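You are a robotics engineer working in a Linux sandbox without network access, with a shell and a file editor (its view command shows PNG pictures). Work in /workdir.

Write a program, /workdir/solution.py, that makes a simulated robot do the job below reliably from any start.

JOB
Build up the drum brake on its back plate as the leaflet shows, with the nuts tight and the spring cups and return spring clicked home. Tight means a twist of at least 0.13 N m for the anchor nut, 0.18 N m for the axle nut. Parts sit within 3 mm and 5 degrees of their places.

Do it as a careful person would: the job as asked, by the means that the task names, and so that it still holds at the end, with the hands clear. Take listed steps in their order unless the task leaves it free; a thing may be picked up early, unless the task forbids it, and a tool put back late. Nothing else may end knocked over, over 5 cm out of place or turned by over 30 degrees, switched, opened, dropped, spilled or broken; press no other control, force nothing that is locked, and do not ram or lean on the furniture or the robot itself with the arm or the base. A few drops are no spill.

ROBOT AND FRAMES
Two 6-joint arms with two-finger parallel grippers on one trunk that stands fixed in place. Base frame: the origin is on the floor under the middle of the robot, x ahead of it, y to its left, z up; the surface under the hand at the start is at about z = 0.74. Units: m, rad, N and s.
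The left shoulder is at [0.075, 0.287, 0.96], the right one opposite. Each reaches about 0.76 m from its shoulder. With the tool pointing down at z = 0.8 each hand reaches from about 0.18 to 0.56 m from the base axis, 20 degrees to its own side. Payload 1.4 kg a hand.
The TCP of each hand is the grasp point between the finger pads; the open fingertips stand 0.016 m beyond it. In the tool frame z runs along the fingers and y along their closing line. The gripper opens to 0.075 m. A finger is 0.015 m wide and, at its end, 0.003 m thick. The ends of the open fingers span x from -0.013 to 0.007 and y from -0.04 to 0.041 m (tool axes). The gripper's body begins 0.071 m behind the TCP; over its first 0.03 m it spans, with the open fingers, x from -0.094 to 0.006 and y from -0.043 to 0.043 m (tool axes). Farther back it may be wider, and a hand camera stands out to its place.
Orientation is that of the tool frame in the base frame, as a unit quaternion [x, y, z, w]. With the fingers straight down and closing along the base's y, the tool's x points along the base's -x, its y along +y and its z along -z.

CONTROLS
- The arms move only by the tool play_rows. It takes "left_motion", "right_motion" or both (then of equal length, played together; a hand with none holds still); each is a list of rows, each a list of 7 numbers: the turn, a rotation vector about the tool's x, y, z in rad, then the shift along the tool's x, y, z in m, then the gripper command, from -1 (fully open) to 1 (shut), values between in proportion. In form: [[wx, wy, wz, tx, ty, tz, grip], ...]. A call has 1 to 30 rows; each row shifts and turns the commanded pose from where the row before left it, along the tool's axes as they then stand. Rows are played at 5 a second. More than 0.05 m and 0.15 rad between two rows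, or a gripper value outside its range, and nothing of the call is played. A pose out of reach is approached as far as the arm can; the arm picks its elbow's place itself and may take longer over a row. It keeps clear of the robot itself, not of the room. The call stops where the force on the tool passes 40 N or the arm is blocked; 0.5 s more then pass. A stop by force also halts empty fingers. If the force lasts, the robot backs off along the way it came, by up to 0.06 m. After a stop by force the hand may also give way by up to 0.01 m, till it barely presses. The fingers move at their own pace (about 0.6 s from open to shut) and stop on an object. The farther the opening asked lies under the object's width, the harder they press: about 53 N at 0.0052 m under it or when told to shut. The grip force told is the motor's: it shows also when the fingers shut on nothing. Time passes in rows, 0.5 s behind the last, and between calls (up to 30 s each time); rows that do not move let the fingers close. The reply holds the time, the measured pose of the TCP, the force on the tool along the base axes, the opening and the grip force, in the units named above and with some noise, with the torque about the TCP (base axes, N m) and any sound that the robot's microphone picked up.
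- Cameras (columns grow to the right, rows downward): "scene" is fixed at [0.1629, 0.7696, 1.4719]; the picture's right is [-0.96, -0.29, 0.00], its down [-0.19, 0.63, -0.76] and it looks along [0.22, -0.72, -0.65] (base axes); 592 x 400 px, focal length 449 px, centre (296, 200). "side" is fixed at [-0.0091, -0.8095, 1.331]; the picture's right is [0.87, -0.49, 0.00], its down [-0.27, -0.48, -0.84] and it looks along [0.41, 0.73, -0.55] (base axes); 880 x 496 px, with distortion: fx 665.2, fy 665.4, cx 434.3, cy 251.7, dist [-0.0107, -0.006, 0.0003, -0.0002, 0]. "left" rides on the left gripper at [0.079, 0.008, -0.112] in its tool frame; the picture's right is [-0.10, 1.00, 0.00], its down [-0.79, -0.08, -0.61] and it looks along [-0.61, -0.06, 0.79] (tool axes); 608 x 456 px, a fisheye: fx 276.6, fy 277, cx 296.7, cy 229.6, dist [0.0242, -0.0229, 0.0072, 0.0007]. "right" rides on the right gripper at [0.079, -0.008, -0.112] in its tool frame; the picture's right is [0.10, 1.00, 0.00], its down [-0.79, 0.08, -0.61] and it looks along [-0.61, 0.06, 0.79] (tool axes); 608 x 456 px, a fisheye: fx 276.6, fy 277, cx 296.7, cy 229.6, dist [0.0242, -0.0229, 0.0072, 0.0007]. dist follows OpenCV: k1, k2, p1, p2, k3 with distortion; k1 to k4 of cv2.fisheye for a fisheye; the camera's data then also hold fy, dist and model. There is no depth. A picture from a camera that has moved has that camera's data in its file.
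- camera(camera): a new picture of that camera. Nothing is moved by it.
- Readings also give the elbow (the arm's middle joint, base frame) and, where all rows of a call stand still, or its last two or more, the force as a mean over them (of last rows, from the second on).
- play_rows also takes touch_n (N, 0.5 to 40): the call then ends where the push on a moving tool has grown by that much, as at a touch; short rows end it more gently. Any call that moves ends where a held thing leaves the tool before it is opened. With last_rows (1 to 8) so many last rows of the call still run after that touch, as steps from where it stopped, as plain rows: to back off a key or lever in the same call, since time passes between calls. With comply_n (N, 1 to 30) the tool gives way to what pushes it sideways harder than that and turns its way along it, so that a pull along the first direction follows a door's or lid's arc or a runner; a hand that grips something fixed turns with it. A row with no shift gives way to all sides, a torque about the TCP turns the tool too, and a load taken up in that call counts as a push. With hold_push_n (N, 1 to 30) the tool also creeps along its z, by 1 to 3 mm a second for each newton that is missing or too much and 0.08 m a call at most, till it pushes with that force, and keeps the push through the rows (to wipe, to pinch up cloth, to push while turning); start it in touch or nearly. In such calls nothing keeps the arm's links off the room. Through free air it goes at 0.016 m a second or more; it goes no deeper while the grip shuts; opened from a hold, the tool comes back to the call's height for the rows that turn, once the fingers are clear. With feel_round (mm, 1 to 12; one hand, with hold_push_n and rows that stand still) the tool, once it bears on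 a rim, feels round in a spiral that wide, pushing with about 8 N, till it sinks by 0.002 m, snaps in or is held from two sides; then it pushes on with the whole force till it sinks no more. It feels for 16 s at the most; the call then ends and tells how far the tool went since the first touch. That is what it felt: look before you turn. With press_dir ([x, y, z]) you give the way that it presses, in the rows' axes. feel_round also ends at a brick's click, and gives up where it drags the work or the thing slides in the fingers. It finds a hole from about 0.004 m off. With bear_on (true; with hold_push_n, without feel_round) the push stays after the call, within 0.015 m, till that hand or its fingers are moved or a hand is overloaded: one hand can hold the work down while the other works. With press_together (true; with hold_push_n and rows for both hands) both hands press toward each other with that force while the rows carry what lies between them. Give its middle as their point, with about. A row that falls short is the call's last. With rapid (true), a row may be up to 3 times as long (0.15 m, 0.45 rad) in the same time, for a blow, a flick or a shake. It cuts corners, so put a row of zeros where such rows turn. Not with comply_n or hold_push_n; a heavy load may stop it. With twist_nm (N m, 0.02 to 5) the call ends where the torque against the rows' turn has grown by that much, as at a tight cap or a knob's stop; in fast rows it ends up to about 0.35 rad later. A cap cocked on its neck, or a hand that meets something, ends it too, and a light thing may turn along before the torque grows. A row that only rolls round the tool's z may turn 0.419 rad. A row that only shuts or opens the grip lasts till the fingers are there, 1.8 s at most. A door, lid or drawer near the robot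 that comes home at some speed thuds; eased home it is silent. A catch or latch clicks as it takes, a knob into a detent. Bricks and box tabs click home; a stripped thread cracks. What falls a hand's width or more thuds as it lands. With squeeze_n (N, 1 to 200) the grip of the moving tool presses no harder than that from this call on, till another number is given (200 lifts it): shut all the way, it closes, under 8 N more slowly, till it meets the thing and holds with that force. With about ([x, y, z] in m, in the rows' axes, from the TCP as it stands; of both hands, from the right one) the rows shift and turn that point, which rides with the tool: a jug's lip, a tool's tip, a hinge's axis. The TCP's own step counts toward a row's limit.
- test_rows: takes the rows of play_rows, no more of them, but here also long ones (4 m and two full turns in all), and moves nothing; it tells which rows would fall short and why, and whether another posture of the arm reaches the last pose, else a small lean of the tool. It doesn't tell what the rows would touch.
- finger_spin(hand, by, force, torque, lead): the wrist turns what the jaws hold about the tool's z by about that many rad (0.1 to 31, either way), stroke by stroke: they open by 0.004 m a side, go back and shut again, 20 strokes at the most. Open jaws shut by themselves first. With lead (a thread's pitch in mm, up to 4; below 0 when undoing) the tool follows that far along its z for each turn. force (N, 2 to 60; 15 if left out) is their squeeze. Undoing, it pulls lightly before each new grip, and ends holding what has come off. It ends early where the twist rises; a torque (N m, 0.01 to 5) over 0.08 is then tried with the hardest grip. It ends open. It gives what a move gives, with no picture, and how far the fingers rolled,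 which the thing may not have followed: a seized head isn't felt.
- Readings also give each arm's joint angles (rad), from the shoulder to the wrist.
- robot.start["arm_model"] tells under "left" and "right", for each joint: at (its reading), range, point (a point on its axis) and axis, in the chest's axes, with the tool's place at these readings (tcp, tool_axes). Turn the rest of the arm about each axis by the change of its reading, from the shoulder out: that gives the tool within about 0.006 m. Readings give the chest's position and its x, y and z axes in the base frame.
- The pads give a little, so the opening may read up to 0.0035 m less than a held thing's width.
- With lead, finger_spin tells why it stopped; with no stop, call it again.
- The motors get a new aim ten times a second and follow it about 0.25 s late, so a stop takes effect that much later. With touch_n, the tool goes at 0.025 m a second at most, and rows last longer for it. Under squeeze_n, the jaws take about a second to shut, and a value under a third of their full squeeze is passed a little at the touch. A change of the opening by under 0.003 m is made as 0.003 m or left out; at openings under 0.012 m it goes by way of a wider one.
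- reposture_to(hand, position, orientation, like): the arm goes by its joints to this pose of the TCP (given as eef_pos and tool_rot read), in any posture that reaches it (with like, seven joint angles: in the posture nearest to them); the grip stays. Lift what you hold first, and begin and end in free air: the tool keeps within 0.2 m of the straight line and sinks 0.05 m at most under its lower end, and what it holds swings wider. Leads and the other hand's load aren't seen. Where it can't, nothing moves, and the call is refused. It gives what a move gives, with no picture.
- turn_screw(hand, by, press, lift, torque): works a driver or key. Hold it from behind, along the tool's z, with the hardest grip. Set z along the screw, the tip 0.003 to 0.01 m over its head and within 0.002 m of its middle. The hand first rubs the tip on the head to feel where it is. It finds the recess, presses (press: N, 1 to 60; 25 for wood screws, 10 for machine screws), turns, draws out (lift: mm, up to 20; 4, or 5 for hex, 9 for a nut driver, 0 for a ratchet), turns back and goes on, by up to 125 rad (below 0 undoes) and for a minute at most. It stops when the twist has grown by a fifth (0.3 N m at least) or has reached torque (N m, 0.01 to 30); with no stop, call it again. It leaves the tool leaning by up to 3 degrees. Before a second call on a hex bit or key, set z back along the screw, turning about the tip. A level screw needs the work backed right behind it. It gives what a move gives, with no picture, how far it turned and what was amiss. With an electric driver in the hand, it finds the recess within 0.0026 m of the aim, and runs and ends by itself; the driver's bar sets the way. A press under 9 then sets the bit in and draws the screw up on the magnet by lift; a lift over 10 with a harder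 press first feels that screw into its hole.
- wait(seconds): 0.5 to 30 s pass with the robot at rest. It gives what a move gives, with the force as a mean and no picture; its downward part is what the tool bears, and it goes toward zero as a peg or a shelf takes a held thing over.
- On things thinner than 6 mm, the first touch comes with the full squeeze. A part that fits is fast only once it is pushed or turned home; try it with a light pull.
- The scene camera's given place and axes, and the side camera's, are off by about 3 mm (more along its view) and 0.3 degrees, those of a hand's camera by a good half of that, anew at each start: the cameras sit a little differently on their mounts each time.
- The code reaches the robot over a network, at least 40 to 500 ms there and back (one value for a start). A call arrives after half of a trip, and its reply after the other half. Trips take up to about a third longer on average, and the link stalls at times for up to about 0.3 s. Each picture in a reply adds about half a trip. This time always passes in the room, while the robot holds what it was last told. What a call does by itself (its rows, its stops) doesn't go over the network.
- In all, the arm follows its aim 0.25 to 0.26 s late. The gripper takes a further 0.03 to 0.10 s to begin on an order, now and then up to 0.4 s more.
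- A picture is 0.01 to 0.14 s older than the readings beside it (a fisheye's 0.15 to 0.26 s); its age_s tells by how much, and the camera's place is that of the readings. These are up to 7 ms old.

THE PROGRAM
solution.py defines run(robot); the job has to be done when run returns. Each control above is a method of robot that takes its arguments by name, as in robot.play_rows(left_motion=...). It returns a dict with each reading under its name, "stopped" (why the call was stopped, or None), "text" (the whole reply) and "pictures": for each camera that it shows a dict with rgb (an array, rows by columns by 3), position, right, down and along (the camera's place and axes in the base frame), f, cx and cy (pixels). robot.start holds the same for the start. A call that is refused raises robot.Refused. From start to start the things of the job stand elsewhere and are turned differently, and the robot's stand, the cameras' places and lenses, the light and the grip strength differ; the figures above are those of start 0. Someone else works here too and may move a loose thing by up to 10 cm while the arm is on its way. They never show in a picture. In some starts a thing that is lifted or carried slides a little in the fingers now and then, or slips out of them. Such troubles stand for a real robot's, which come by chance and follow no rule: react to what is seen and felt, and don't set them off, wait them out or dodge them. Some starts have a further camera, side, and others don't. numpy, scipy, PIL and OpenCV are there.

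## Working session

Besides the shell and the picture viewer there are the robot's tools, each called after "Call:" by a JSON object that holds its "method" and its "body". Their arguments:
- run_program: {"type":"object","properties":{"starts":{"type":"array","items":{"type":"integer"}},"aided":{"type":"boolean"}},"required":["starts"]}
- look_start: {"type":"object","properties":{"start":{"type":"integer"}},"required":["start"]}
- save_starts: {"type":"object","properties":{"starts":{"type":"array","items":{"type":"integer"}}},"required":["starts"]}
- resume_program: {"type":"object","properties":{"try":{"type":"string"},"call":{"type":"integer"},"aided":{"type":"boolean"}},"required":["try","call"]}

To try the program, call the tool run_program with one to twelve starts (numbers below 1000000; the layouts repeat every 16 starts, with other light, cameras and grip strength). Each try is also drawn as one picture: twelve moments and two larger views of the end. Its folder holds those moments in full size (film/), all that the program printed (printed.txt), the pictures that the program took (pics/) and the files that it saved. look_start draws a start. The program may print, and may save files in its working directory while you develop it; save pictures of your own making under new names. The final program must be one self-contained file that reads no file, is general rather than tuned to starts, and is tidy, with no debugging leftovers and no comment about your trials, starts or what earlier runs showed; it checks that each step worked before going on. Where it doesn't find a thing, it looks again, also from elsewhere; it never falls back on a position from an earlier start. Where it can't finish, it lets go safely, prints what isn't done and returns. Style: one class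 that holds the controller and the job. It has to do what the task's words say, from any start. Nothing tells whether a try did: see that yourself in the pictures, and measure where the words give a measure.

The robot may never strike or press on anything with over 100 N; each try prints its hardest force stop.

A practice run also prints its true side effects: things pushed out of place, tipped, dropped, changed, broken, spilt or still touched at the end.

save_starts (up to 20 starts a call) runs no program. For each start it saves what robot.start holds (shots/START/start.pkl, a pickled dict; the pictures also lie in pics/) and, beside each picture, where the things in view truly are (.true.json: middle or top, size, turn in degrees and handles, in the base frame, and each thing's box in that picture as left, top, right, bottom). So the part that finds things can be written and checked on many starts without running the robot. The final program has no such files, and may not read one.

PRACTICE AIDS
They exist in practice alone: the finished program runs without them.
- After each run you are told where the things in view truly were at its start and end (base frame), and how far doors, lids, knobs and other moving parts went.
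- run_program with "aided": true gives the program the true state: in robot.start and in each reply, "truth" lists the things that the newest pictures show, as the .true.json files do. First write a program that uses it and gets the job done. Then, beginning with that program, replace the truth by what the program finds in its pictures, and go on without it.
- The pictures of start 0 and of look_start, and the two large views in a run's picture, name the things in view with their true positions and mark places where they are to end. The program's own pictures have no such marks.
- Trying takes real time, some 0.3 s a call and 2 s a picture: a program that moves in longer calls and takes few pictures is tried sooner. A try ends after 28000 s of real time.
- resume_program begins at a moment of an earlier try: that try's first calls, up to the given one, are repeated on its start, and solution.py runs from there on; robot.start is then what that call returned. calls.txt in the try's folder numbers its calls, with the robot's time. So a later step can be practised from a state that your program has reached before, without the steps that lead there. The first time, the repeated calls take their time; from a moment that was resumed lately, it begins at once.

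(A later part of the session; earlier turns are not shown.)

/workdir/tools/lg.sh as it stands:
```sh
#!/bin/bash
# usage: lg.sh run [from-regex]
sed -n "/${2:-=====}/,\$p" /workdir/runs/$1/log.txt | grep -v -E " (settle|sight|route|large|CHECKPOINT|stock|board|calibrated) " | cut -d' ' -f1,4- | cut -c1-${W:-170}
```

```bash
cd /workdir; cat src/70_plan.py src/50_move.py
```

```text
    # ------------------------------------------------------------------ planning grips

    def strain(self, hand, poses, opening, bodies, load=None):
        """How near each tool pose comes to the joints' limits and to other things; infinite where it can't be taken."""
        joints = self.solve(hand, poses)
        slack = (self.slack(joints) - 0.04) / 0.25
        strain, reached = np.full(len(poses), np.inf), slack > 0
        if reached.any():
            room, fingers = self.gaps(hand, joints[reached], opening, bodies, load, 0.014, alone=True)
            shares = np.array([slack[reached], room[:, fingers].min(1) / 0.005, (room[:, ~fingers].min(1) - 0.0015) / 0.01])
            lean = self.tilt(poses[reached])
            total = (np.maximum(1 - shares, 0) ** 2).sum(0) + 0.5 * (lean - 10 * DEG) ** 2 + 0.04 * joints[reached, 5] ** 2
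            total += 2 * poses[reached, 2, 1] ** 2
            strain[reached] = np.where(shares.min(0) > 0, total, np.inf)
        return strain

    def pinch_poses(self, part, point, direction, along):
        """The tool poses that pinch a part at a point, closing nearly level, at every tilt."""
        point, direction = self.carry(part.pose, np.multiply(point, MM)), part.pose[:3, :3] @ direction
        point[2] = max(point[2], self.floor_under(point[None], [self.plate, *self.boards])[0] + 7 * MM)
        if along:
            closings = [direction] if abs(direction[2]) < 0.3 else []
        elif abs(direction[2]) > 0.99:
            closings = self.spin(2, np.arange(0, np.pi, 15 * DEG))[:, :, 0]
        else:
            level = np.cross(direction, UP) / np.linalg.norm(direction[:2])
            leans = np.arange(-36, 37, 12) * DEG if part.kind == "return spring" else [0]
            closings = [level * np.cos(lean) + np.cross(direction, level) * np.sin(lean) for lean in leans]
        turns = [np.zeros((0, 3, 3))]
        for closing in (*closings, *np.negative(closings)):
            down = (closing * closing[2] - UP) / np.linalg.norm(closing[:2])
            turns.append(np.c_[np.cross(closing, down), closing, down] @ self.spin(1, -TILTS))
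        turns = np.concatenate(turns)
        return self.frames(point - turns @ PAD, turns)

    def picks(self, part):
        """The ways in which either hand can take a part, the easiest first."""
        picks, others = [], self.obstacles(part)
        for point, direction, width, along in PINCHES[part.kind]:
            poses = self.pinch_poses(part, point, direction, along)
            fingers = self.finger_balls((width + 3) * MM)
            centres = fingers[:, :3] @ np.swapaxes(poses[:, :3, :3], 1, 2) + poses[:, None, :3, 3]
            poses = poses[(self.distance([part], centres, 0.015) - fingers[:, 3]).min(1) > 0] if len(poses) else poses
            for hand in self.hands if len(poses) else ():
                clear = self.slack(self.solve(hand, self.frame(UP * 0.03) @ poses)) > 0.02
                spares = np.array([18, 12, 7]) * MM
                strains = np.array([self.strain(hand, poses[clear], width * MM + spare, others) for spare in spares])
                strains += np.array([[0], [0.25], [0.8]])
                for pose, column in zip(poses[clear], strains.T):
                    if np.isfinite(column.min()):
                        picks.append(Record(hand=hand, pose=pose, grip=self.inverse(pose) @ part.pose, width=width * MM,
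                                            opening=width * MM + spares[column.argmin()], strain=column.min()))
        return sorted(picks, key=lambda pick: pick.strain)

    def likenesses(self, kind):
        """The moves of a part onto itself."""
        traits = KINDS[kind]
        order = 24 if traits.order in (0, 6) else traits.order
        moves = self.frames(np.zeros(3), self.spin(2, np.arange(order) * 2 * np.pi / order))
        flip = self.frame(2 * self.shapes[kind].centre[2] * UP, (np.pi, 0, 0))
        return np.concatenate([moves, moves @ flip]) if traits.reversible else moves

    def best_mount(self, hand, grip, width, place, bodies):
        """The easiest way to bring a held part to its place: strain, the part's pose, and the height at which to let go."""
        seats = place.pose @ self.likenesses(place.kind)
        poses = seats @ self.inverse(grip)
        usable = self.slack(self.solve(hand, self.frame(UP * (place.levels[0] + 0.012)) @ poses)) > 0.02
        best = np.inf, None, 0.0
        for drop in place.drops if usable.any() else ():
            toll = (drop - place.drops[0]) * 60
            if toll < best[0]:
                strains = self.strain(hand, self.frame(UP * drop) @ poses[usable], width + 4 * MM, bodies) + toll
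                best = min(best, (strains.min(), seats[usable][strains.argmin()], drop), key=lambda entry: entry[0])
        return best

    def direct_pick(self, part, picks, place):
        """The pick from which a part goes straight to its place with the least strain, if there is one."""
        best, least, tried, bodies = None, np.inf, {}, self.obstacles(part)
        for pick in picks:
            if pick.strain < least:
                alike = pick.grip[:3, 2] if KINDS[part.kind].order in (0, 6) else pick.grip[:3, :3].ravel()
                key = (pick.hand.name, pick.width, *np.round(alike, 2), *np.round(pick.grip[:3, 3], 3))
                if key not in tried:
                    tried[key] = self.best_mount(pick.hand, pick.grip, pick.width, place, bodies)[0]
                if pick.strain + tried[key] < least:
                    best, least = pick, pick.strain + tried[key]
        self.least = least  #dev
        return best

    def free_spots(self, part):
        """Level places on the boards and between them that have room for a small part."""
        x, y = np.meshgrid(np.arange(-0.14, 0.141, 0.02), np.arange(-0.38, 0.381, 0.02))
        spots = self.carry(self.plate.pose, np.c_[x.ravel(), y.ravel(), np.zeros(x.size)])
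        spots[:, 2] = self.floor_under(spots, [self.plate, *self.boards])
        disc = np.vstack([self.arc(radius)[::step] for radius, step in ((1, 9), (12, 4), (24, 3))]) * MM
        around = spots[:, None] + np.c_[disc, np.full(len(disc), 11 * MM)]
        level = np.ptp(self.floor_under(around, [self.plate, *self.boards]), axis=1) < 2 * MM
        roomy = self.distance(self.obstacles(part), around, 0.01).min(1) > 9 * MM
        return spots[level & roomy & (spots[:, 2] < self.plate.pose[2, 3] - 0.02)]

    def resting(self, kind, turn):
        """The tilt into which a part drops from a turn on level ground, and the angle that it drops through."""
        traits = KINDS[kind]
        tilt = np.arccos(np.clip(abs(turn[2, 2]) if traits.reversible else turn[2, 2], -1, 1)) / DEG
        rest = min(traits.rests, key=lambda rest: abs(rest - tilt))
        askew = np.arcsin(min(abs(turn[2, 1]), 1)) / DEG if traits.order in (1, 2) else 0
        return rest, max(abs(rest - tilt) * (3 if kind == "camshaft" and rest == 0 else 1), askew)

    def set_downs(self, part, picks, place):
        """Ways to pick a part and put it down nearer upright, or handier for mounting; the most promising first."""
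        spots, bodies, options = self.free_spots(part), self.obstacles(part), {}
        for pick in picks:
            for tilt in TILTS if abs(pick.pose[2, 1]) < 0.1 else ():
                rest, fall = self.resting(part.kind, self.tool_turn(0, tilt) @ pick.grip[:3, :3])
                cost = pick.strain + (fall / 12) ** 2 + max(abs(tilt - 5 * DEG) / DEG - 35, 0) / 8
                if fall < 24:
                    options.setdefault((rest, pick.hand.name), []).append((cost, pick, tilt))
        nearest = min(self.hands, key=lambda hand: np.linalg.norm(hand.shoulder - place.pose[:3, 3]))
        for (rest, _), entries in sorted(options.items(), key=lambda item: item[0][0] + min(entry[0] for entry in item[1])):
            for _, pick, tilt in sorted(entries, key=lambda entry: entry[0])[:3]:
                offsets = spots[:, :2] - pick.hand.shoulder[:2]
                headings = np.arctan2(offsets[:, 1], offsets[:, 0])[:, None] + np.arange(-90, 91, 30) * DEG
                held = self.body(part.kind, self.frame(turn=self.tool_turn(0, tilt)) @ pick.grip)
                stood = self.frame((*-self.middle(held)[:2], -self.lowest(held)), self.tool_turn(0, tilt))
                poses = (self.frames(spots[:, None], self.spin(2, headings)) @ stood).reshape(-1, 4, 4)
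                reach = np.linalg.norm(poses[:, :2, 3] - nearest.shoulder[:2], axis=1)
                strains = self.strain(pick.hand, self.frame(UP * 2 * MM) @ poses, pick.width + 10 * MM, bodies)
                strains += np.abs(reach - 0.36) * 6
                chosen = []
                for index in np.argsort(strains)[:min(np.isfinite(strains).sum(), 60)]:
                    laid = self.body(part.kind, poses[index] @ pick.grip)
                    outline = self.carry(laid.pose, laid.shape.balls[::4, :3]) * [1, 1, 0] + UP * (self.lowest(laid) + 11 * MM)
                    fresh = all(np.abs(poses[index] - other).max() > 0.07 for other in chosen)
                    if fresh and len(chosen) < 3 and self.distance(bodies, outline, 0.01).min() > 9 * MM:
                        chosen.append(poses[index])
                        yield pick, laid.pose, self.settled(laid, rest)

    def settled(self, part, rest):
        """A part after it has dropped into a rest tilt."""
        axis = part.pose[:3, 2] * (np.sign(part.pose[2, 2] + 1e-9) if KINDS[part.kind].reversible else 1)
        hinge = np.cross(UP, axis) / (np.linalg.norm(axis[:2]) + 1e-9)
        turn = self.frame(turn=hinge * (rest * DEG - np.arccos(np.clip(axis[2], -1, 1))))[:3, :3] @ part.pose[:3, :3]
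        return self.laid(part.kind, turn, self.middle(part), self.lowest(part))

    def hangings(self, part, picks):
        """Ways to lay the return spring across its two blocks, where it rolls upright by itself."""
        hung = self.body(part.kind, self.boards[0].pose @ self.frame(np.add(SPRING_BLOCKS, (0, 0, 1.05 - RING_RISE)) * MM))
        rolls = np.arange(-100, 101, 10) * DEG
        rises = (RING_RISE * (1 - np.cos(rolls) + np.abs(np.sin(rolls)))) * MM
        seats = hung.pose @ self.frames(np.c_[-RING_RISE * MM * np.sin(rolls), 0 * rolls, rises], self.spin(1, rolls))
        seats = np.concatenate([seats, seats @ self.frame(turn=(0, 0, np.pi))])
        options = []
        for pick in picks[:60]:
            strains = self.strain(pick.hand, seats @ self.inverse(pick.grip), pick.width + 10 * MM, self.obstacles(part))
            strains += pick.strain + np.tile(rolls, 2) ** 2
            options.append((strains.min(), pick, seats[strains.argmin()]))
        for strain, pick, seat in sorted(options, key=lambda option: option[0])[:1]:
            if np.isfinite(strain):
                yield pick, seat, hung

    def plan(self, part, place, detours):
        """The first pick on a way to mount a part, and where to put it down in between (None: nowhere)."""
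        picks = self.picks(part)
        pick = self.direct_pick(part, picks, place)
        if pick or not detours:
            return pick, None
        moves = self.set_downs(part, picks, place)
        if part.kind == "return spring":
            moves = chain(self.hangings(part, picks), (move for move in moves if move[2].pose[2, 2] < 0.9))
        loose = self.loose
        for pick, seat, result in islice(moves, 12 // detours):
            self.loose = [body for body in loose if body is not part]
            onward = self.plan(result, place, detours - 1)[0]
            self.loose = loose
            if onward:
                return pick, seat
        return None, None
    # ------------------------------------------------------------------ moving clear of things

    def table_height(self):
        return self.plate.pose[2, 3] - PLATE_HEIGHT

    def obstacles(self, *but):
        stand = Record(shape=self.shapes["stand"], pose=self.plate.pose)
        return [body for body in (self.plate, stand, self.leaflet, *self.boards, *self.mounted, *self.loose)
                if not any(body is other for other in but)]

    def arm_balls(self, hand, joints, opening, load=None):
        """Balls that fill a hand, its forearm and what it holds: centres per posture, radii, and which are fingers."""
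        fingers = self.finger_balls(opening)
        balls = np.vstack([fingers, hand.balls] + ([] if load is None else [load]))
        pose, elbow, pitch_point, roll_point = self.linkage(hand, joints)
        centres = balls[:, :3] @ np.swapaxes(pose[..., :3, :3], -1, -2) + pose[..., None, :3, 3]
        outward = pitch_point - hand.shoulder
        across = np.cross(UP, outward) / np.linalg.norm(outward[..., :2], axis=-1, keepdims=True)
        motor = roll_point + np.cross(across, roll_point - pitch_point)
        links = np.stack([motor, pitch_point] + [elbow + (pitch_point - elbow) * share for share in (0, 0.25, 0.5, 0.75)], -2)
        radii = np.r_[balls[:, 3], 0.045, np.full(5, 0.055)]
        return np.concatenate([centres, links], -2), radii, np.arange(len(radii)) < len(fingers)

    def gaps(self, hand, joints, opening, bodies, load=None, limit=0.03, alone=False):
        """Per posture and ball, the room left to the table, the bodies, the trunk and the other arm."""
        centres, radii, fingers = self.arm_balls(hand, joints, opening, load)
        room = np.empty(centres.shape[:-1])
        for group, largest in ((radii <= 0.02, 0.02), (radii > 0.02, 0.055)):
            room[..., group] = self.distance(bodies, centres[..., group, :], limit + largest)
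        room = np.minimum(room, centres[..., 2] - self.table_height())
        room = np.minimum(room, np.hypot(np.maximum(centres[..., 0] - 0.07, 0), np.maximum(np.abs(centres[..., 1]) - 0.12, 0)))
        room = np.minimum(room, np.linalg.norm(centres - hand.shoulder + UP * 0.02, axis=-1) - 0.09)
        other = self.other(hand)
        theirs, their_radii, _ = self.arm_balls(other, self.true_joints(other), other.opening)
        large = their_radii > 0.006
        if not alone and np.linalg.norm(centres[..., -6:, None, :] - theirs[-6:], axis=-1).min() < 0.45:
            for centre, radius in zip(theirs[large], their_radii[large]):
                room = np.minimum(room, np.linalg.norm(centres - centre, axis=-1) - radius - 0.02)
        return np.minimum(room - radii, limit), fingers

    def other(self, hand):
        return self.hands[hand is self.hands[0]]

    def load_balls(self, hand):
        """Small balls along the outlines of what the hand holds, in the tool frame."""
        if hand.held is None:
            return None
        balls = hand.held.shape.balls
        balls = balls[::max(1, len(balls) // 90)]
        return np.c_[self.carry(hand.grip, balls[:, :3]), balls[:, 3]]

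    def raised(self, hand, pose, rise):
        """Joint angles along a way up from a pose that draws back toward the shoulder where reach runs out."""
        back = (hand.shoulder - pose[:3, 3]) * [1, 1, 0]
        steps = np.arange(0, 0.2, 0.004)[:, None] * back / np.linalg.norm(back)
        way = []
        for height in np.linspace(0, rise, int(rise / 0.02) + 2):
            joints = self.solve(hand, self.frames(pose[:3, 3] + UP * height + steps, pose[:3, :3]))
            way.append(joints[np.argmax(np.minimum(self.slack(joints), 0.1)) if height else 0])
        return np.array(way)

    def route(self, hand, pose):
        """Rows of true joint angles to a pose: up, across and down, as low as leaves room."""
        start, bodies, load = self.tool_pose(hand), self.obstacles(), self.load_balls(hand)
        best = None
        for level in (0, *np.arange(0.84, 1.05, 0.03)):
            up, down = (self.raised(hand, end, max(level - end[2, 3], 0)) for end in (start, pose))
            across = np.linspace(up[-1], down[-1], 25)
            room = self.gaps(hand, np.vstack([up, across, down[::-1]]), hand.opening, bodies, load)[0].min(1)
            ends = np.r_[room[:len(up)] - min(room[0] - 0.003, 0.012), room[-len(down):] - min(room[-1] - 0.003, 0.012)]
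            travelled = np.linalg.norm(np.diff(self.forward(hand, across)[:, :3], axis=0) * [0.1, 0.1, 0.1, 1], axis=(1, 2)).sum()
            merit = min(room[len(up):-len(down)].min() - min(0.025, 0.004 + 0.3 * travelled), ends.min())
            if best is None or merit > best[0] + 0.001:
                best = merit, up, down
            if merit >= 0:
                break
        merit, up, down = best
        self.note("route", hand.name, merit / MM, level)  #dev
        legs = [(up, 0.45), (np.array([up[-1], down[-1]]), 1.0), (down[::-1], 0.45)]
        rows = [self.spaced(hand, corners, pace) for corners, pace in legs if np.abs(corners[0] - corners[-1]).max() > 1e-4]
        return np.vstack([*rows, down[:1]])

    def led(self, hand, rows):
        """Commands for rows of true joint angles, each joint led by its dead band in the way that it moves."""
        aims = self.aim_for(hand, rows)
        speed = np.diff(np.vstack([hand.joints, aims]), axis=0)
        lead, leads = np.clip((hand.command - hand.joints) / PLAY, -1, 1), []
        for step in speed:
            lead = np.clip(lead + step / (0.3 * DEG), -0.9, 0.9)
            leads.append(lead * PLAY)
        return aims + leads

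    def within_row_limits(self, hand, rows):
        """The rows, with more put between those that lie too far apart."""
        rows = np.vstack([hand.command, rows])
        while True:
            poses = self.forward(hand, rows)
            shifts = np.linalg.norm(np.diff(poses[:, :3, 3], axis=0), axis=1) / 0.048
            turns = np.linalg.norm(np.diff(poses[:, :3, :3], axis=0), axis=(1, 2)) / np.sqrt(2) / 0.143
            counts = np.maximum(shifts, turns).astype(int) + 1
            if counts.max() == 1:
                return rows[1:]
            rows = np.vstack([rows[:1]] + [np.linspace(a, b, count + 1)[1:] for a, b, count in zip(rows, rows[1:], counts)])

    def glide(self, *tracks):
        """Plays (hand, true joint angles per row) tracks through free air.

        What the hands then lag by beyond their dead bands is load or drift, and is taken into their commands."""
        self.play(*[(hand, self.led(hand, np.vstack([rows] + [rows[-1:]] * 2))) for hand, rows in tracks])
        for hand, _ in tracks:
            hand.command = hand.joints + hand.lag * PLAY

    def travel(self, hand, pose, exact=True):
        """Goes to a pose by a free way; exactly, or within a few millimetres."""
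        hand.local = np.zeros(6)
        rows = self.route(hand, pose)
        if exact:
            self.settle(hand, pose, lead=self.led(hand, rows))
        else:
            self.glide((hand, rows))

    def open_to(self, hand, opening):
        """Has the fingers take an opening with their next move, after rising as far as that needs."""
        for _ in range(3):
            room, fingers = self.gaps(hand, self.true_joints(hand)[None], opening, self.obstacles())
            if opening != hand.opening and room[0, fingers].min() < 5 * MM:
                self.rise(hand, 0.03)
        hand.opening = opening

    def stance(self, hand, x, out, z, heading, tilt):
        """A tool pose given for either hand alike: out and heading count toward the hand's own side."""
        return self.frame((x, -hand.side * out, z), self.tool_turn(-hand.side * heading * DEG, tilt * DEG))

    def move_both(self, poses):
        """Moves both hands at once, high over the table."""
        tracks = []
        for hand, pose in zip(self.hands, poses):
            hand.local = np.zeros(6)
            rows = self.spaced(hand, np.array([self.true_joints(hand), self.solve(hand, pose)]))
            tracks.append((hand, np.vstack([rows, rows[-1:]])))
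        self.glide(*tracks)

    def park(self, hand):
        pose = self.stance(hand, *PARKED)
        if np.linalg.norm(self.tool_pose(hand)[:3, 3] - pose[:3, 3]) > 0.04:
            self.travel(hand, pose, exact=False)

    def survey(self):
        """Pictures of the whole table from both hands, which keep apart by going round in opposite senses."""
        views = []
        for number, stances in enumerate(zip(SURVEY, SURVEY[::-1])):
            for hand in self.hands:
                hand.opening = FULL_OPENING if number < 3 else 0.0
            self.move_both([self.stance(hand, *stance) for hand, stance in zip(self.hands, stances)])
            views += [self.look(hand) for hand in self.hands]
        return views

    def get_bearings(self):
        """Finds the plate and calibrates the cameras and arms; gives the views of the table."""
        self.move_both([self.stance(hand, *PARKED) for hand in self.hands])
        self.find_plate()
        views = self.survey()
        for hand in self.hands:
            self.calibrate_mount(hand, [view for view in views if view.hand is hand and view.width > FULL_OPENING - MM])
        for view in views:
            self.mask_gripper(view)
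        self.calibrate(views)
        self.move_both([self.stance(hand, *PARKED) for hand in self.hands])
        for hand in self.hands:
            views += self.circle_plate(hand)
            self.park(hand)
        self.calibrate_arms(self.sightings, True)
        for view in views:
            self.repose(view)
        return views

    def circle_plate(self, hand):
        """Close views of the plate from several sides."""
        centre, views = self.plate.pose[:3, 3], []
        bearing = np.arctan2(*(centre - hand.shoulder)[1::-1])
        for turn, tilt in ((-50, 20), (0, 40), (0, 5), (50, 20)):
            heading = bearing + turn * DEG
            backs = np.arange(0.0, 0.2, 0.01)[:, None] * [np.cos(bearing), np.sin(bearing), 0]
            poses = self.frames(centre + UP * 0.135 - backs, self.tool_turn(heading, tilt * DEG))
            reachable = np.flatnonzero(self.slack(self.solve(hand, poses)) > 0.12)
            if len(reachable):
                self.travel(hand, poses[reachable[0]])
                views.append(self.look(hand))
                sighting = self.sight_plate(views[-1], 10)
                views[-1].fields = None
                self.sightings += [sighting] if sighting else []
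        return views
```

```bash
cd /workdir; cat src/65_stock.py; W=200 tools/lg.sh 018_start48 | head -150
```

```text
    # ------------------------------------------------------------------ keeping stock

    def lacking(self):
        """The kinds of which not all are mounted yet."""
        return [kind for kind, traits in KINDS.items() if sum(part.kind == kind for part in self.mounted) < traits.count]

    def take_stock(self, views):
        """Lists the loose parts that views of the whole table show."""
        self.loose, maps = [], self.edge_maps(views)
        fits = [fit for kind in LARGE if kind in self.lacking()
                for fit in (self.find_return_spring(views) if kind == "return spring" else self.find_large(kind, views, maps))]
        for fit in sorted(fits, key=lambda fit: -fit.score):
            taken = any(fit.kind == part.kind or self.overlap(fit, part) for part in self.loose)
            if fit.score > (0.06 if fit.kind == "return spring" else 0.2) and not taken:
                fit.odds = {fit.kind: fit.score}
                self.loose.append(fit)
        self.add_small(views, self.blobs(views, self.obstacles())[:32])
        for part in self.loose:  #dev
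            self.note("stock", part.kind, self.middle(part), np.arccos(min(1, part.pose[2, 2])) / DEG, {k: round(float(v), 2) for k, v in part.odds.items()})  #dev

    def overlap(self, body, other):
        """Whether two fits claim the same room."""
        points = self.carry(body.pose, body.shape.balls[::3, :3])
        return np.mean(self.distance([other], points) < 3 * MM) > 0.35

    def add_small(self, views, blobs):
        """Adds what lies at each blob to the loose parts, with the odds of its being each kind."""
        for _, spot in blobs:
            rivals = self.find_small(views, spot, self.small_kinds()) if self.distance(self.loose, spot[None])[0] > 5 * MM else []
            for rival in rivals:
                rival.score -= np.clip(abs(self.lowest(rival) - self.lowest(self.grounded(rival))) / MM - 5, 0, 10) * 0.02
            if rivals:
                best = max(rivals, key=lambda rival: rival.score)
                best.odds = {rival.kind: rival.score for rival in sorted(rivals, key=lambda rival: rival.score)}
                if best.score > 0.08 and not any(self.overlap(best, part) for part in self.loose):
                    self.loose.append(best)
            if sum(view.fields is not None for view in views) > 8:
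                self.forget_fields(views)

    def approach(self, hand, body, side):
        """Brings the hand's camera close to a body, from one side of the line from the shoulder; tells whether it could."""
        point, size = self.middle(body), np.linalg.norm(body.shape.high - body.shape.low)
        turns, tilts, backs, depths = (grid.ravel() for grid in np.meshgrid(
            np.arange(-10, 61, 10) * DEG, np.arange(0, 46, 5) * DEG, (0.02, 0.04), np.array([0.04, 0.06, 0.09]) + 0.25 * size))
        axes = self.tool_turn(np.arctan2(*(point - hand.shoulder)[1::-1]) + side * turns, tilts)
        poses = self.frames(point - np.einsum("nij,nj->ni", axes, np.c_[backs + 0.1 * size, 0 * backs, depths]), axes)
        eyes, bodies = poses[:, :3] @ hand.mount[:, 3], self.obstacles()
        costs = sum(self.strain(hand, self.frame(-UP * sag) @ poses, hand.opening, [*bodies, body]) for sag in (0, 0.012))
        costs += np.linalg.norm(eyes - point, axis=1) * 12 + np.abs(turns - 40 * DEG)
        points = self.carry(body.pose, body.shape.balls[::9, :3]) + UP * 3 * MM
        usable = np.argsort(costs)[:min(np.isfinite(costs).sum(), 150)]
        for index in usable:
            costs[index] += 4 * self.hidden(self.obstacles(body), points, eyes[index]).mean()
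        if len(usable):
            self.travel(hand, poses[min(usable, key=costs.__getitem__)], exact=False)
        return len(usable) > 0

    def inspect(self, part):
        """Takes a close look at a listed part from two sides, and lists instead what is there."""
        hand = min(self.hands, key=lambda hand: np.linalg.norm(hand.shoulder - self.middle(part)))
        self.park(self.other(hand))
        self.tag = "inspect " + part.kind  #dev
        self.open_to(hand, FULL_OPENING)
        return self.examine(part, [self.look(hand) for side in SIDES if self.approach(hand, part, side)])

    def examine(self, part, views):
        """Replaces a listed part by what close views show at its place."""
        point = self.middle(part)
        self.loose = [other for other in self.loose if other is not part and (
            other.seen or other.kind in LARGE or np.linalg.norm(self.middle(other) - point) > 0.02)]
        if not views:
            return []
        rivals = self.large_rivals(part, views) if part.kind in LARGE else []
        if part.kind == "camshaft" or not any(rival.score > 0.25 for rival in rivals):
            near = [(np.linalg.norm(spot - point) * 10 - odd, spot) for odd, spot in self.blobs(views, self.obstacles())
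                    if np.linalg.norm((spot - point)[:2]) < 0.035]
            rivals += self.small_rivals(part, views, min(near, key=lambda entry: entry[0], default=(0, point))[1])
        rivals.sort(key=lambda rival: -rival.score)
        found = [rival for rival in rivals[:1] if rival.score > 0.22]
        for other in found:
            other.seen, other.odds = True, {other.kind: 1.0}
            other.rivals = " ".join("%s/%.0f:%.2f" % (r.kind, np.arccos(np.clip(r.pose[2, 2], -1, 1)) / DEG, r.score) for r in rivals[1:4])  #dev
            self.note("inspected", other.kind, self.middle(other), np.arccos(min(1, other.pose[2, 2])) / DEG, other.score, other.rivals)  #dev
        self.loose += found
        self.forget_fields(views)
        return found

    def grounded(self, body):
        """The body, set down on what is under it; flat parts may lie on the boards' stands."""
        points, flat = self.middle(body)[None], body.kind in ("link", "washer")
        if flat or "shoe" in body.kind:
            points = self.carry(body.pose, body.shape.balls[::3, :3]) * 0.85 + points * 0.15
        floor = np.percentile(self.floor_under(points, [self.plate, *self.boards, *self.mounted], flat), 88)
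        return self.body(body.kind, self.frame(UP * (floor - self.lowest(body))) @ body.pose)

    def fit_apart(self, body, views, tilt, rise=1.3 * MM):
        """A body fitted to each view by itself, at the mean of the fits; it scores less where they disagree."""
        fits, others = [], self.obstacles()
        yaw = 0.15 if KINDS[body.kind].order or abs(body.pose[2, 2]) < 0.99 else 0
        for view in views:
            fits.append(self.body(body.kind, (fits[-1] if fits else body).pose.copy()))
            self.snap(fits[-1], view, 0.006)
            self.refine(fits[-1], [view], 3 * MM, rise, tilt, yaw, (3, 2, 1.2, 0.8), others)
        middles, weights = np.array([self.middle(fit) for fit in fits]), [max(fit.score, 0.05) ** 2 for fit in fits]
        turn = Rotation.from_matrix([fit.pose[:3, :3] for fit in fits]).mean(weights).as_matrix()
        mean = self.body(body.kind, self.frame(middles.mean(0) - turn @ body.shape.centre, turn))
        mean.score = np.mean([fit.score for fit in fits]) - 0.02 * max(np.linalg.norm(np.ptp(middles, axis=0)) / MM - 3.5, 0)
        return mean

    def large_rivals(self, part, views):
        """Close fits of a large part and of what it may have been mistaken for, lying level or as it was seen."""
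        if part.kind == "return spring":
            return self.find_return_spring(views)[:1]
        trials, rivals = [part], []
        if "shoe" in part.kind:
            trials.append(self.body("left shoe" if part.kind == "right shoe" else "right shoe", part.pose @ self.frame(turn=(0, 0, np.pi))))
        for trial in trials:
            level = self.grounded(self.settled(trial, self.resting(trial.kind, trial.pose[:3, :3])[0]))
            rivals += [self.fit_apart(level, views, 0), self.fit_apart(trial, views, 0.05, 3 * MM)]
            rivals[-1].score -= 0.05
        return rivals

    def small_rivals(self, part, views, spot):
        """Close fits of the small parts that may lie at a spot, at rest or else leaning on something."""
        colours = {self.colour_near(view, spot) for view in views}
        kinds = [kind for kind in self.small_kinds() if KINDS[kind].colour in colours]
        rivals = []
        for tilts in (None, (25, 55, 125, 155)):
            if not any(rival.score > 0.36 for rival in rivals):
                for order in (views, views[::-1])[:len(views)]:
                    for guess in self.guesses(order[0], spot, kinds, tilts):
                        rivals.append(self.fit_apart(guess, order, 0.25, 3 * MM) if tilts else self.fit_apart(guess, order, 0))
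                        rivals[-1].score -= 0.06 * bool(tilts)
        return rivals

    def small_kinds(self):
        return [kind for kind in self.lacking() if kind not in LARGE or kind == "camshaft"]

    def fetch(self, place, shunned):
        """Finds a loose part for a place and makes sure of it from close by; looks over the table again if need be."""
        kind = place.kind
        for patience, side in ((2, 1), (4, -1), (8, 0)):
            for _ in range(patience):
                likely = [part for part in self.loose if kind in part.odds and not any(part is other for other in shunned)]
                if not likely:
                    break
                part = max(likely, key=lambda part: part.odds[kind] + 0.2 * (part.kind == kind)
                           - 0.3 * np.linalg.norm(self.middle(part) - place.pose[:3, 3]) + 0.2 * abs(part.pose[2, 2]))
                for found in [part] if part.seen else self.inspect(part):
                    if found.kind == kind:
                        return found
            if side:
                self.take_stock(self.resurvey(side))
        return None

    def resurvey(self, side):
        """New pictures of the table, from lower down and from one side."""
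        self.tag = "resurvey"  #dev
        views = []
        for hand in self.hands:
            self.park(self.other(hand))
            self.open_to(hand, 0.0)
            for x, out in PATCHES:
                patch = self.body("patch", self.plate.pose @ self.frame((x, -hand.side * out, 0)))
                views += [self.look(hand)] if self.approach(hand, patch, side) else []
        self.anchor(views)
        return views
51 ===== 0 anchor bush
55 inspected anchor bush [0.5036 0.2014 0.7624] 1.71e-06 0.425 anchor bush/0:0.43 anchor bush/90:0.18 axle nut/90:0.16
55 plan anchor bush ('left', 0.0, 5) False
58 resight anchor bush 0.383 [-0.38 1.17 -0.02]
61 shut left 17 16.2 53.2
63 held anchor bush [0.16 0.11 0.15 0.10 0.02 0.02] [-1.33 -0.13 1.67 0.08 0.37 -0.01]
66 located 0.475 [-1.46 0.06 0.02]
66 held anchor bush [0.17 0.12 0.11 0.06 -0.03 0.07] [-0.85 -0.13 1.18 0.06 -0.50 -0.00]
66 offset [2.60 0.14 12.12]
68 located 0.479 [-1.47 0.53 0.12]
68 held anchor bush [0.15 0.10 0.07 0.03 -0.06 -0.02] [-0.33 -0.13 0.60 -0.06 -1.19 0.01]
68 offset [-1.21 1.51 7.01]
70 touched [-1.13 4.62 0.21] [0.2572 -0.9664 -0]
71 swept [-0.94 -0.07 -16.98]
72 lowered [-0.79 -0.10 18.54] 24
77 wiggled [-0.70 0.54 16.02] 2.78 [0.21 -1.45 1.70] [-0.32 1.28 0.77] [1.39 0.11 -0.99] [-1.28 0.06 -1.47]
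78 lowered [-0.5247 0.3494 0.219] 0
78 PUT True True
82 located 0.478 [-0.98 1.46 0.14]
82 check anchor bush [0.3906 0.0936 0.0271 0.0411 0.0084 -0.0199 -0.0338 -0.0605 -0.0743 -0.0971] [-0.4105 -0.7598 0.1083] [0.032 -0.0455 -0]
82   TRUE anchor bush [-0.2739 0.1795 -0.2048] 0 None
82 RESULT 0 anchor bush True
82 ===== 1 anchor bush
87 inspected anchor bush [0.5129 -0.2753 0.7627] 1.21e-06 0.29 anchor bush/0:0.27 anchor bush/42:0.18 anchor bush/54:0.16
87 plan anchor bush ('right', 0.0, 5) False
90 resight anchor bush 0.345 [-0.2387 0.7646 0.202]
94 shut right 17 16.2 52.7
96 held anchor bush [0.20 0.09 0.13 0.10 -0.01 0.12] [-0.78 0.22 0.30 -0.05 -1.71 0.00]
97 stopped stopped in row 6 (right hand): the held thing left the tool; the commanded pose is now the measured one
97 LOST anchor bush 0
97 PUT False False
97 NOT SEATED
101 inspected anchor bush [0.5188 -0.2744 0.7619] 0 0.358 anchor bush/0:0.36 anchor bush/11:0.25 anchor bush/37:0.17
101 plan anchor bush ('right', 0.04, 0) False
104 resight anchor bush 0.352 [-0.6043 -0.4468 0.0638]
109 shut right 17 16.2 53.3
111 held anchor bush [0.22 0.24 0.17 0.19 0.03 -0.01] [-0.39 0.51 0.14 0.23 1.79 -0.01]
115 located 0.44 [0.10 -1.47 0.00]
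115 held anchor bush [0.19 0.15 0.07 0.09 0.00 -0.00] [0.56 0.03 -0.05 0.03 -0.65 0.00]
115 offset [0.51 -1.32 10.82]
117 located 0.452 [-1.14 -0.60 0.16]
117 held anchor bush [0.21 0.15 0.11 0.07 0.02 -0.04] [0.25 0.10 0.23 -0.07 -1.24 -0.00]
117 offset [0.26 0.14 6.24]
119 touched [-1.67 -3.60 -0.49] [0.2606 0.9654 0]
120 swept [-0.70 -0.05 -15.83]
121 lowered [-0.82 -0.52 20.47] 24
126 wiggled [-0.28 -0.37 18.08] 3.76 [0.50 1.54 1.57] [-0.85 -1.62 1.32] [-1.66 0.45 -1.01] [2.01 -0.38 -1.87]
127 lowered [0.0613 -0.334 0.2965] 0
127 PUT True True
131 located 0.431 [-1.01 -1.46 0.08]
131 check anchor bush [0.2121 0.1454 0.1222 0.0261 -0.0023 -0.0204 -0.0265 -0.0543 -0.0495 -0.059] [0.1328 0.8478 -0.5111] [-0.0204 -0.003 -0]
131   TRUE anchor bush [-0.1746 0.1615 -0.2048] 0 None
131 RESULT 1 anchor bush True
131 ===== 3 left shoe
136 inspected left shoe [0.4634 0.3137 0.7701] 8.54e-07 0.524 left shoe/1:0.48 right shoe/0:0.36 right shoe/1:0.33
136 plan left shoe ('left', 0.0, 10) False
139 resight left shoe 0.55 [-0.6193 0.6136 0.8431]
142 shut left 7.5 8.6 53.5
144 held left shoe [0.49 0.44 0.09 -0.00 0.05 -0.03] [0.76 0.29 0.65 0.66 -0.08 -1.20]
148 located 0.422 [0.2512 0.4039 0.1015]
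148 held left shoe [0.45 0.40 0.12 0.11 0.06 -0.02] [0.67 0.24 0.81 0.72 0.02 -1.50]
148 offset [0.65 1.27 10.39]
150 located 0.44 [-0.3974 0.1143 0.0009]
150 held left shoe [0.45 0.40 0.12 0.08 0.06 -0.03] [0.62 0.23 0.85 0.74 0.02 -1.50]
150 offset [-1.02 1.19 6.29]
153 touched [1.14 3.96 0.43] [-0.00 -1.00 -0.00]
154 swept [-0.51 -0.87 -12.56]
155 lowered [-1.03 -1.49 8.05] 13
160 wiggled [-0.52 0.14 5.83] 4.2 [1.92 -0.02 -0.08] [-2.25 0.55 -0.20] [0.68 1.46 0.18] [-0.34 -1.98 0.10]
161 lowered [-0.86 -1.73 3.18] 0
163 stirred [-0.22 -1.30 0.19]
163 PUT True True
167 located 0.359 [-0.3269 -0.8072 -0.1578]
167 check left shoe [0.486 0.4246 0.4189 0.0871 0.0604 0.0749 0.0263] [0.4372 -0.7348 0.9483] [-0.8367 0.1516 0.4018]
167   TRUE left trailer brakeshoe [1.32 0.37 -0.70] 0 None
167 RESULT 3 left shoe True
167 ===== 4 right shoe
172 inspected right shoe [0.4635 -0.3636 0.7705] 0 0.466 right shoe/1:0.42 left shoe/0:0.32 left shoe/1:0.27
172 plan right shoe ('right', 0.01, 10) False
174 resight right shoe 0.493 [-0.38 -0.01 1.00]
177 shut right 7.5 8.6 53.3
179 held right shoe [0.47 0.43 0.10 0.11 0.03 -0.02] [0.08 -0.08 0.98 -0.55 0.06 2.01]
183 located 0.347 [-0.2282 0.3321 0.0567]
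183 held right shoe [0.36 0.31 0.05 0.09 0.01 -0.03] [-0.34 0.18 1.56 -0.78 0.31 1.75]
183 offset [-0.49 -1.32 8.84]
185 located 0.347 [0.4817 -0.0134 0.0181]
185 held right shoe [0.37 0.31 0.05 0.09 0.02 -0.01] [-0.29 0.10 1.43 -0.71 0.22 1.83]
185 offset [-1.08 -0.27 7.42]
187 touched [-0.44 -4.19 0.40] [0.00 1.00 0.00]
188 swept [-1.39 0.76 -15.19]
189 lowered [-1.23 1.17 8.67] 13
194 wiggled [-0.53 0.24 6.62] 4.91 [2.33 0.29 1.34] [-2.51 -0.56 0.00] [-0.16 2.18 -0.24] [0.34 -1.92 -1.09]
195 lowered [-1.16 1.86 0.41] 0
197 stirred [-0.60 2.22 0.33]
197 PUT True True
201 located 0.332 [0.152 0.6238 -0.0384]
201 check right shoe [0.4554 0.3936 0.2253 0.0679 0.0653 0.0653 0.0211] [-1.35 0.65 1.16] [0.1606 0.3537 0.4949]
201   TRUE right trailer brakeshoe [0.55 1.26 -0.70] 0 None
201 RESULT 4 right shoe True
201 ===== 11 steady spring
206 inspected steady spring [0.4286 0.1743 0.7598] 0 0.448 steady spring/0:0.45 steady spring/90:0.28 steady spring/90:0.28
206 plan steady spring ('left', 0.22, 0) False
210 resight steady spring 0.408 [-0.41 1.55 0.05]
213 shut left 15.6 14.2 53.3
215 held steady spring [0.24 0.21 0.17 0.17 0.07 0.13] [-0.47 -0.04 -0.26 0.05 -1.55 -0.00]
217 located 0.39 [-1.17 1.12 0.08]
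217 held steady spring [0.21 0.16 0.14 0.10 0.03 0.03] [-0.79 -0.15 -0.87 0.04 0.54 -0.01]
217 offset [0.17 0.06 13.67]
219 located 0.377 [-0.51 1.44 0.21]
219 held steady spring [0.22 0.17 0.20 0.10 0.06 0.04] [-0.78 -0.09 -0.64 -0.02 0.57 -0.00]
219 offset [0.46 0.29 5.43]
221 touched [-1.37 1.56 -6.91] [0.8651 -0.5017 -0]
222 swept [-1.11 0.17 -17.64]
223 lowered [-2.45 0.12 2.31] 9
228 wiggled [-1.06 0.05 0.36] 8.06 [3.70 -2.25 -0.17] [-3.10 2.07 0.35] [0.94 3.18 -0.07] [-1.54 -3.00 -0.10]
229 lowered [-1.81 -3.03 0.32] 2
229 PUT True True
233 located 0.394 [-0.24 1.79 0.21]
233 check steady spring [0.17 0.10 0.11 -0.00 -0.00 -0.03] [0.43 -1.61 0.16] [-0.0043 -0.0007 0]
233   TRUE left trailer brakeshoe [-0.40 -26.68 -9.50] 0 None
233   TRUE blue steady spring [-1.40 -1.68 -0.50] 0 None
233 RESULT 11 steady spring True
233 ===== 13 cup
238 inspected cup [0.5194 -0.161 0.7461] 180 0.433 cup/180:0.43 cup/0:0.27 cup/0:0.26
238 plan cup ('right', 1.14, -15) True
243 resight cup 0.0166 [-0.67 2.38 -0.09]
253 inspected anchor nut [0.2304 -0.0698 0.7447] 0 0.54 anchor nut/0:0.54 cup/180:0.30 cup/180:0.29
303 inspected cup [0.555 -0.0782 0.7458] 180 0.35 cup/180:0.35 cup/176:0.32 cup/179:0.31
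303 plan cup None False
308 inspected cup [0.294 0.3547 0.7567] 0 0.454 cup/0:0.45 cup/180:0.30 cup/180:0.30
308 plan cup ('left', 0.52, 0) False
311 resight cup 0.458 [-0.62 1.22 -0.47]
314 shut left 18.8 17.8 52.7
316 held cup [0.34 0.29 0.25 0.29 0.22 0.14] [-0.56 -0.12 -0.36 -0.04 0.83 0.01]
319 located 0.348 [-0.19 2.18 0.27]
319 held cup [0.24 0.19 0.22 0.15 0.13 0.19] [-0.09 -0.04 1.09 -0.00 1.55 0.00]
319 offset [0.01 -0.15 8.91]
322 located 0.356 [-0.69 1.77 0.06]
322 held cup [0.25 0.20 0.26 0.16 0.13 0.19] [-0.65 -0.30 0.65 -0.03 1.09 0.01]
322 offset [1.95 -1.19 7.27]
324 touched [-3.32 2.75 -2.56] [0.706 -0.7083 0]
325 swept [10.53 -9.39 -10.93]
326 lowered [13.32 -12.24 -7.47] 0
331 wiggled [16.54 -17.57 -8.10] 24 [11.12 -8.06 -2.13] [-7.46 7.16 2.47] [5.12 8.32 0.80] [-8.78 -7.42 -1.15]
333 located 0.39 [1.03 1.02 0.39]
333 held cup [0.35 0.30 0.19 0.25 0.19 0.17] [-0.60 -0.44 0.62 -0.08 1.03 0.02]
338 touched [-5.26 -0.32 -2.73] [0.7083 0.706 -0]
339 swept [-1.39 0.53 -8.09]
340 lowered [-2.29 0.05 -1.09] 0
345 wiggled [-2.26 -0.08 -1.16] 3.21 [1.19 -1.42 -0.26] [-0.38 1.38 0.33] [0.481 0.5134 -0.0612] [-1.29 -0.48 -0.01]
```

```bash
cd /workdir; W=200 tools/lg.sh 018_start48 | tail -n +151; cat runs/018_start48/printed.txt | tail -30 | cut -c1-250; ls runs/018_start48 runs/018_start48/film
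```

```text
346 press 6 True [-1.26 -0.12 -1.29] [-0.20 0.40 4.60] []
347 press 10 True [-1.71 -0.63 -2.23] [0.50 0.20 8.70] []
348 press 14 True [-1.66 -0.77 -3.60] [-1.60 1.80 9.40] []
349 press 18 True [-1.70 -0.26 -4.00] [1.00 -0.30 16.60] []
350 press 22 True [-2.05 -0.73 -4.38] [-0.70 -0.90 20.40] []
351 press 26 True [-1.57 -1.33 -6.88] [0.90 0.40 22.10] []
352 press 30 True [-2.97 -0.80 -8.17] [1.40 0.60 27.50] []
353 press 34 True [-2.60 -0.79 -8.57] [0.40 -0.30 29.90] []
353 PUT True False
357 located 0.382 [-1.26 2.97 0.34]
357 check cup [0.3413 0.1887] [-0.1285 -0.1648 -0.4161] [-0.006 0.0149 -0]
357   TRUE blue steady spring [-5.39 10.32 -11.65] 90 None
357   TRUE spring cup [0.61 0.32 -1.65] 19 None
357 NOT SEATED
357 plan cup ('left', 0.02, 10) False
360 resight cup 0.233 [0.7009 -0.6558 -0.6078]
363 shut left 18.8 18.2 52.8
365 held cup [0.05 0.02 0.08 0.12 0.06 0.26] [-0.36 0.10 0.58 -0.00 1.39 0.01]
368 located 0.357 [0.0799 0.6799 -0.0076]
368 held cup [0.35 0.30 0.21 0.27 0.01 0.09] [-0.50 0.04 1.16 -0.00 -0.93 0.01]
368 offset [1.32 -0.61 11.68]
370 located 0.358 [-0.4755 0.4455 -0.0555]
370 held cup [0.34 0.29 0.20 0.30 -0.01 0.17] [-0.20 0.03 0.77 -0.01 -0.88 0.01]
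370 offset [1.05 -0.35 6.60]
372 touched [-4.56 2.17 1.39] [0.866 -0.5 -0]
373 swept [-0.94 0.31 -3.34]
374 lowered [-1.34 0.12 2.97] 0
379 wiggled [-1.58 0.86 2.78] 2.26 [0.6789 -0.0013 -0.2397] [-1.09 -0.05 0.29] [0.9239 0.8954 -0.1845] [-0.5116 -0.8452 0.1313]
380 press 6 True [-1.83 0.72 2.78] [0.00 0.40 6.10] []
381 press 10 True [-1.88 1.04 2.32] [0.30 0.30 10.40] []
382 press 14 True [-2.12 1.64 1.65] [-0.40 1.80 13.30] ['heard: snap']
382 PUT True True
386 located 0.373 [-0.0609 0.9123 -0.0283]
386 check cup [0.4282 0.387] [-0.2097 -0.516 0.7639] [-0.0008 -0.0251 -0]
386   TRUE blue steady spring [-5.39 10.32 -11.65] 90 None
386   TRUE spring cup [-0.3874 0.3191 0.3452] 0 None
386 RESULT 13 cup True
386 ===== 15 return spring
390 inspected return spring [0.2318 0.109 0.7489] 0.199 0.349 
390 plan return spring ('right', 0.7, 30) False
396 resight return spring 0.317 [0.04 -1.66 -1.03]
401 shut right 12.8 12.5 53.2
403 held return spring [0.29 0.31 0.24 0.10 -0.02 -0.05] [0.03 -0.25 -0.33 0.10 -0.09 0.25]
406 located 0.365 [-0.2742 0.3393 0.0612]
406 held return spring [0.42 0.39 0.05 0.21 0.01 -0.05] [0.07 -0.20 -0.26 -0.02 0.06 0.04]
406 offset [-0.99 0.26 11.65]
408 located 0.343 [-0.6013 0.485 0.2524]
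408 held return spring [0.42 0.37 0.05 0.21 0.03 -0.06] [-0.14 -0.12 -0.03 -0.05 -0.11 0.05]
408 offset [0.34 -0.09 5.71]
410 touched [3.50 1.10 1.82] [-1.00 -0.00 -0.00]
411 swept [-2.18 0.08 -5.06]
412 lowered [-0.08 0.52 4.35] 0
417 wiggled [0.46 -0.95 4.08] 2.94 [-0.19 1.35 0.22] [0.19 -1.24 0.11] [-1.41 0.34 -0.26] [1.42 -0.46 -0.07]
418 press 6 True [-0.01 -0.71 3.29] [-0.90 0.20 6.10] []
419 press 10 True [-0.77 -0.55 2.04] [-0.70 -0.60 10.70] []
420 press 14 True [-0.84 -2.36 -0.19] [0.60 0.70 12.70] ['heard: snap']
420 PUT True True
424 located 0.38 [-0.4161 0.3286 0.1133]
424 check return spring [0.4401 0.3518 0.2056] [-0.57 -0.24 1.69] [0.3595 -0.0946 -0.5746]
424 RESULT 15 return spring True
424 end 1233 263
runs/018_start48:
calls.txt
ck131.pkl
ck167.pkl
ck201.pkl
ck233.pkl
ck386.pkl
ck424.pkl
ck51.pkl
ck82.pkl
film
film.png
log.txt
pics
printed.txt
replies.txt
solution.py
state.pkl

runs/018_start48/film:
00_0s.png
01_35s.png
02_69s.png
03_113s.png
04_211s.png
05_271s.png
06_389s.png
07_487s.png
08_678s.png
09_963s.png
10_1076s.png
11_1233s.png
```

```bash
cd /workdir; cat tools/show.py; cat src/15_shapes.py; ls runs/018_start48/pics | tr '\n' ' ' | cut -c1-1500
```

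```text
# usage: show.py run n1 n2 ... [crop x0,y0,x1,y1 via CROP] ; shows the hand pictures taken at those call numbers
import sys,glob,os,cv2,numpy as np,pickle
run='/workdir/runs/'+sys.argv[1]; st=pickle.load(open(run+'/state.pkl','rb'))
F=sorted([f for f in glob.glob(run+'/pics/*.png') if f.endswith(('left.png','right.png')) and not os.path.basename(f).startswith('000')],key=lambda f:int(os.path.basename(f).split('_')[0]))
K=st['kept']; F=F[len(F)-len(K):]; x0,y0,x1,y1=map(int,os.environ.get('CROP','200,150,400,330').split(',')); sc=float(os.environ.get('S',2)); ims=[]
for n in map(int,sys.argv[2:]):
    i=int(np.argmin([abs(k['n']-n) for k in K])); im=cv2.imread(F[i])[y0:y1,x0:x1]; im=(255*(im/255.)**.75).astype(np.uint8)
    im=cv2.resize(im,None,fx=sc,fy=sc,interpolation=cv2.INTER_CUBIC); cv2.putText(im,'%d %s'%(K[i]['n'],K[i]['tag']),(3,14),0,.5,(0,0,255),1); ims.append(im)
c=int(os.environ.get('C',3)); ims+=[ims[0]*0]*(-len(ims)%c if len(ims)>c else 0); cv2.imwrite('/workdir/tmp/m.png',np.vstack([np.hstack(ims[i:i+c]) for i in range(0,len(ims),c)]))
    @staticmethod
    def box(x0, x1, y0, y1):
        return np.array([(x0, y0), (x1, y0), (x1, y1), (x0, y1)], float)

    def nut_shape(self, flats, height, bore):
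        corners = np.arange(30, 360, 60) * DEG
        return self.shape(self.prism(np.c_[np.cos(corners), np.sin(corners)] * flats / 3 ** 0.5, 0, height, self.arc(bore / 2)))

    def shoe_shape(self, side):
        """A shoe about the plate's middle: web, rim, lining, roller pin and spring post."""
        arc, prism, mirror = self.arc, self.prism, np.array([1, side])
        eye, hole, nose, post = np.array([ANCHOR_PIN, STEADY_PIN, ROLLER_PIN, SPRING_POST])
        web = np.vstack([arc(72, 33, 148), arc(16.6, -10, -180, eye), arc(107, 148, 32), arc(11, 0, -132, nose)])
        rim = np.vstack([arc(110, 32, 148), arc(107, 148, 32)])
        lining = np.vstack([arc(114.5, 37.6, 142.4), arc(110, 142.4, 37.6)])
        return self.shape(prism(web * mirror, 15, 19, arc(9.25, at=eye) * mirror, arc(4.3, at=hole) * mirror),
                          prism(rim * mirror, 0, 34), prism(lining * mirror, 0, 34),
                          self.tube(7.8, 19, 31.5, at=nose * mirror), self.tube(4.6, 19, 28.5, at=post * mirror))

    def return_spring_shape(self):
        """The coil along y, and the wires and rings that run on from its top."""
        reach, ring = SPRING_POST[1], np.c_[self.arc(5.4, 0, 359), np.full(len(self.arc(5.4, 0, 359)), RING_RISE)]
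        wires = [[(0, 41 * side, RING_RISE), (0, (reach - 5.4) * side, RING_RISE)] for side in SIDES]
        rings = [ring + [0, reach * side, 0] for side in SIDES]
        return self.rods((6.4, [(0, -40, 0), (0, 40, 0)]), *[(1.05, line) for line in wires + rings])

    def make_shapes(self):
        """The things of the job, in mm, each as it stands when mounted."""
        tube, prism, shape, arc, box = self.tube, self.prism, self.shape, self.arc, self.box
        anchors, steadies = ([np.multiply(pin, (1, side)) for side in SIDES] for pin in (ANCHOR_PIN, STEADY_PIN))
        head = np.array([(9.3, -21), (9.3, 7.9), (5.7, 16), (-1, 20.4)])
        slab = prism(box(-165, 165, -120, 120), -12, 0)
        return {
            "plate": shape(prism(arc(122), -4, 0, arc(10, at=CAM_HOLE)), tube(60, 0, 4.2), tube(33.3, 4.2, 26),
                           tube(20, 26, 74), tube(16, 74, 96), *[tube(10, 0, 20, at=pin) for pin in anchors],
                           *[tube(9.5, 20, 36, at=pin) for pin in anchors], *[tube(6, 0, 40, at=pin) for pin in steadies]),
            "stand": shape(prism(box(-95, 95, -95, 95), -50, -4)),
            "leaflet": shape(*[prism(box(168 + 0.57 * z, 420, -245, 245), z - 50, z - 20) for z in range(0, 280, 30)]),
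            "patch": shape(prism(box(-90, 90, -90, 90), -38, -37)),
            "left board": shape(slab, tube(30.7, 0, 16, 15.3, CAMSHAFT_HOLDER), tube(36, 0, 7, 21, (-83.2, 88.5)),
                                *[prism(box(-150.4, -126.4, y - 10, y + 10), 0, 16) for y in (-72.5, 72.5)],
                                *[prism(box(-97, -66, y - 3, y + 3), 0, 8) for y in (-55, -75)]),
            "right board": shape(slab, *[prism(box(-125, -94, y - 2, y + 2), 0, 8) for y in (52, 76)]),
            "anchor bush": shape(tube(17, 0, 19, 11.4)),
            "cam bush": shape(tube(18.4, 0, 12.7, 14.7), tube(28, 12.7, 21, 14.7)),
            "left shoe": self.shoe_shape(1),
            "right shoe": self.shoe_shape(-1),
            "camshaft": shape(tube(13, 0, 24.4), tube(17.2, 24.4, 36), prism(np.vstack([head, -head]), 36, 50)),
            "roller": shape(tube(20.7, 0, 14, 9.7)),
            "link": shape(prism(np.vstack([arc(12, 0, 180, (0, 24)), arc(12, 180, 360, (0, -24))]), 0, 5,
                                arc(5.8, at=(0, 24)), arc(5.8, at=(0, -24)))),
            "anchor nut": self.nut_shape(16.8, 9.8, 11.2),
            "steady spring": shape(tube(15.6, 0, 13.6, 12)),
            "cup": shape(tube(18.8, 0, 9.2, 14.8), tube(17.5, -0.3, 3.2, 7)),
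            "return spring": self.return_spring_shape(),
            "hub": shape(tube(46.6, 0, 20), tube(96, 20, 29), tube(46.6, 29, 52, 38), tube(38, 29, 52, 25.2), tube(25.2, 0, 52, 21.6)),
            "washer": shape(tube(36, 0, 4.2, 18.1)),
            "axle nut": self.nut_shape(24, 13, 17.2),
        }

000_left.json 000_left.png 000_right.json 000_right.png 000_scene.json 000_scene.png 000_side.json 000_side.png 002_scene.json 002_scene.png 005_left.json 005_left.png 006_right.json 006_right.png 008_left.json 008_left.png 009_right.json 009_right.png 012_left.json 012_left.png 013_right.json 013_right.png 015_left.json 015_left.png 016_right.json 016_right.png 019_left.json 019_left.png 020_right.json 020_right.png 022_left.json 022_left.png 023_right.json 023_right.png 026_left.json 026_left.png 027_right.json 027_right.png 029_left.json 029_left.png 030_right.json 030_right.png 033_left.json 033_left.png 034_right.json 034_right.png 043_left.json 043_left.png 046_left.json 046_left.png 049_left.json 049_left.png 052_left.json 052_left.png 056_right.json 056_right.png 059_right.json 059_right.png 062_right.json 062_right.png 065_right.json 065_right.png 069_left.json 069_left.png 071_left.json 071_left.png 075_left.json 075_left.png 081_left.json 081_left.png 085_left.json 085_left.png 087_left.json 087_left.png 104_left.json 104_left.png 108_right.json 108_right.png 110_right.json 110_right.png 114_right.json 114_right.png 121_right.json 121_right.png 124_right.json 124_right.png 127_right.json 127_right.png 130_right.json 130_right.png 138_right.json 138_right.png 143_right.json 143_right.png 145_right.json 145_right.png 161_right.json 161_right.png 164_left.json 164_left.png 167_left.json 167_left.png 170_left.json 170_left.png 176_left.json 176_left.png 180_left.json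 1
```

```bash
cd /workdir; CROP=190,170,410,330 S=2.2 C=3 python tools/show.py 018_start48 233 319 322 333 357 386
```

```text
(no output)
```

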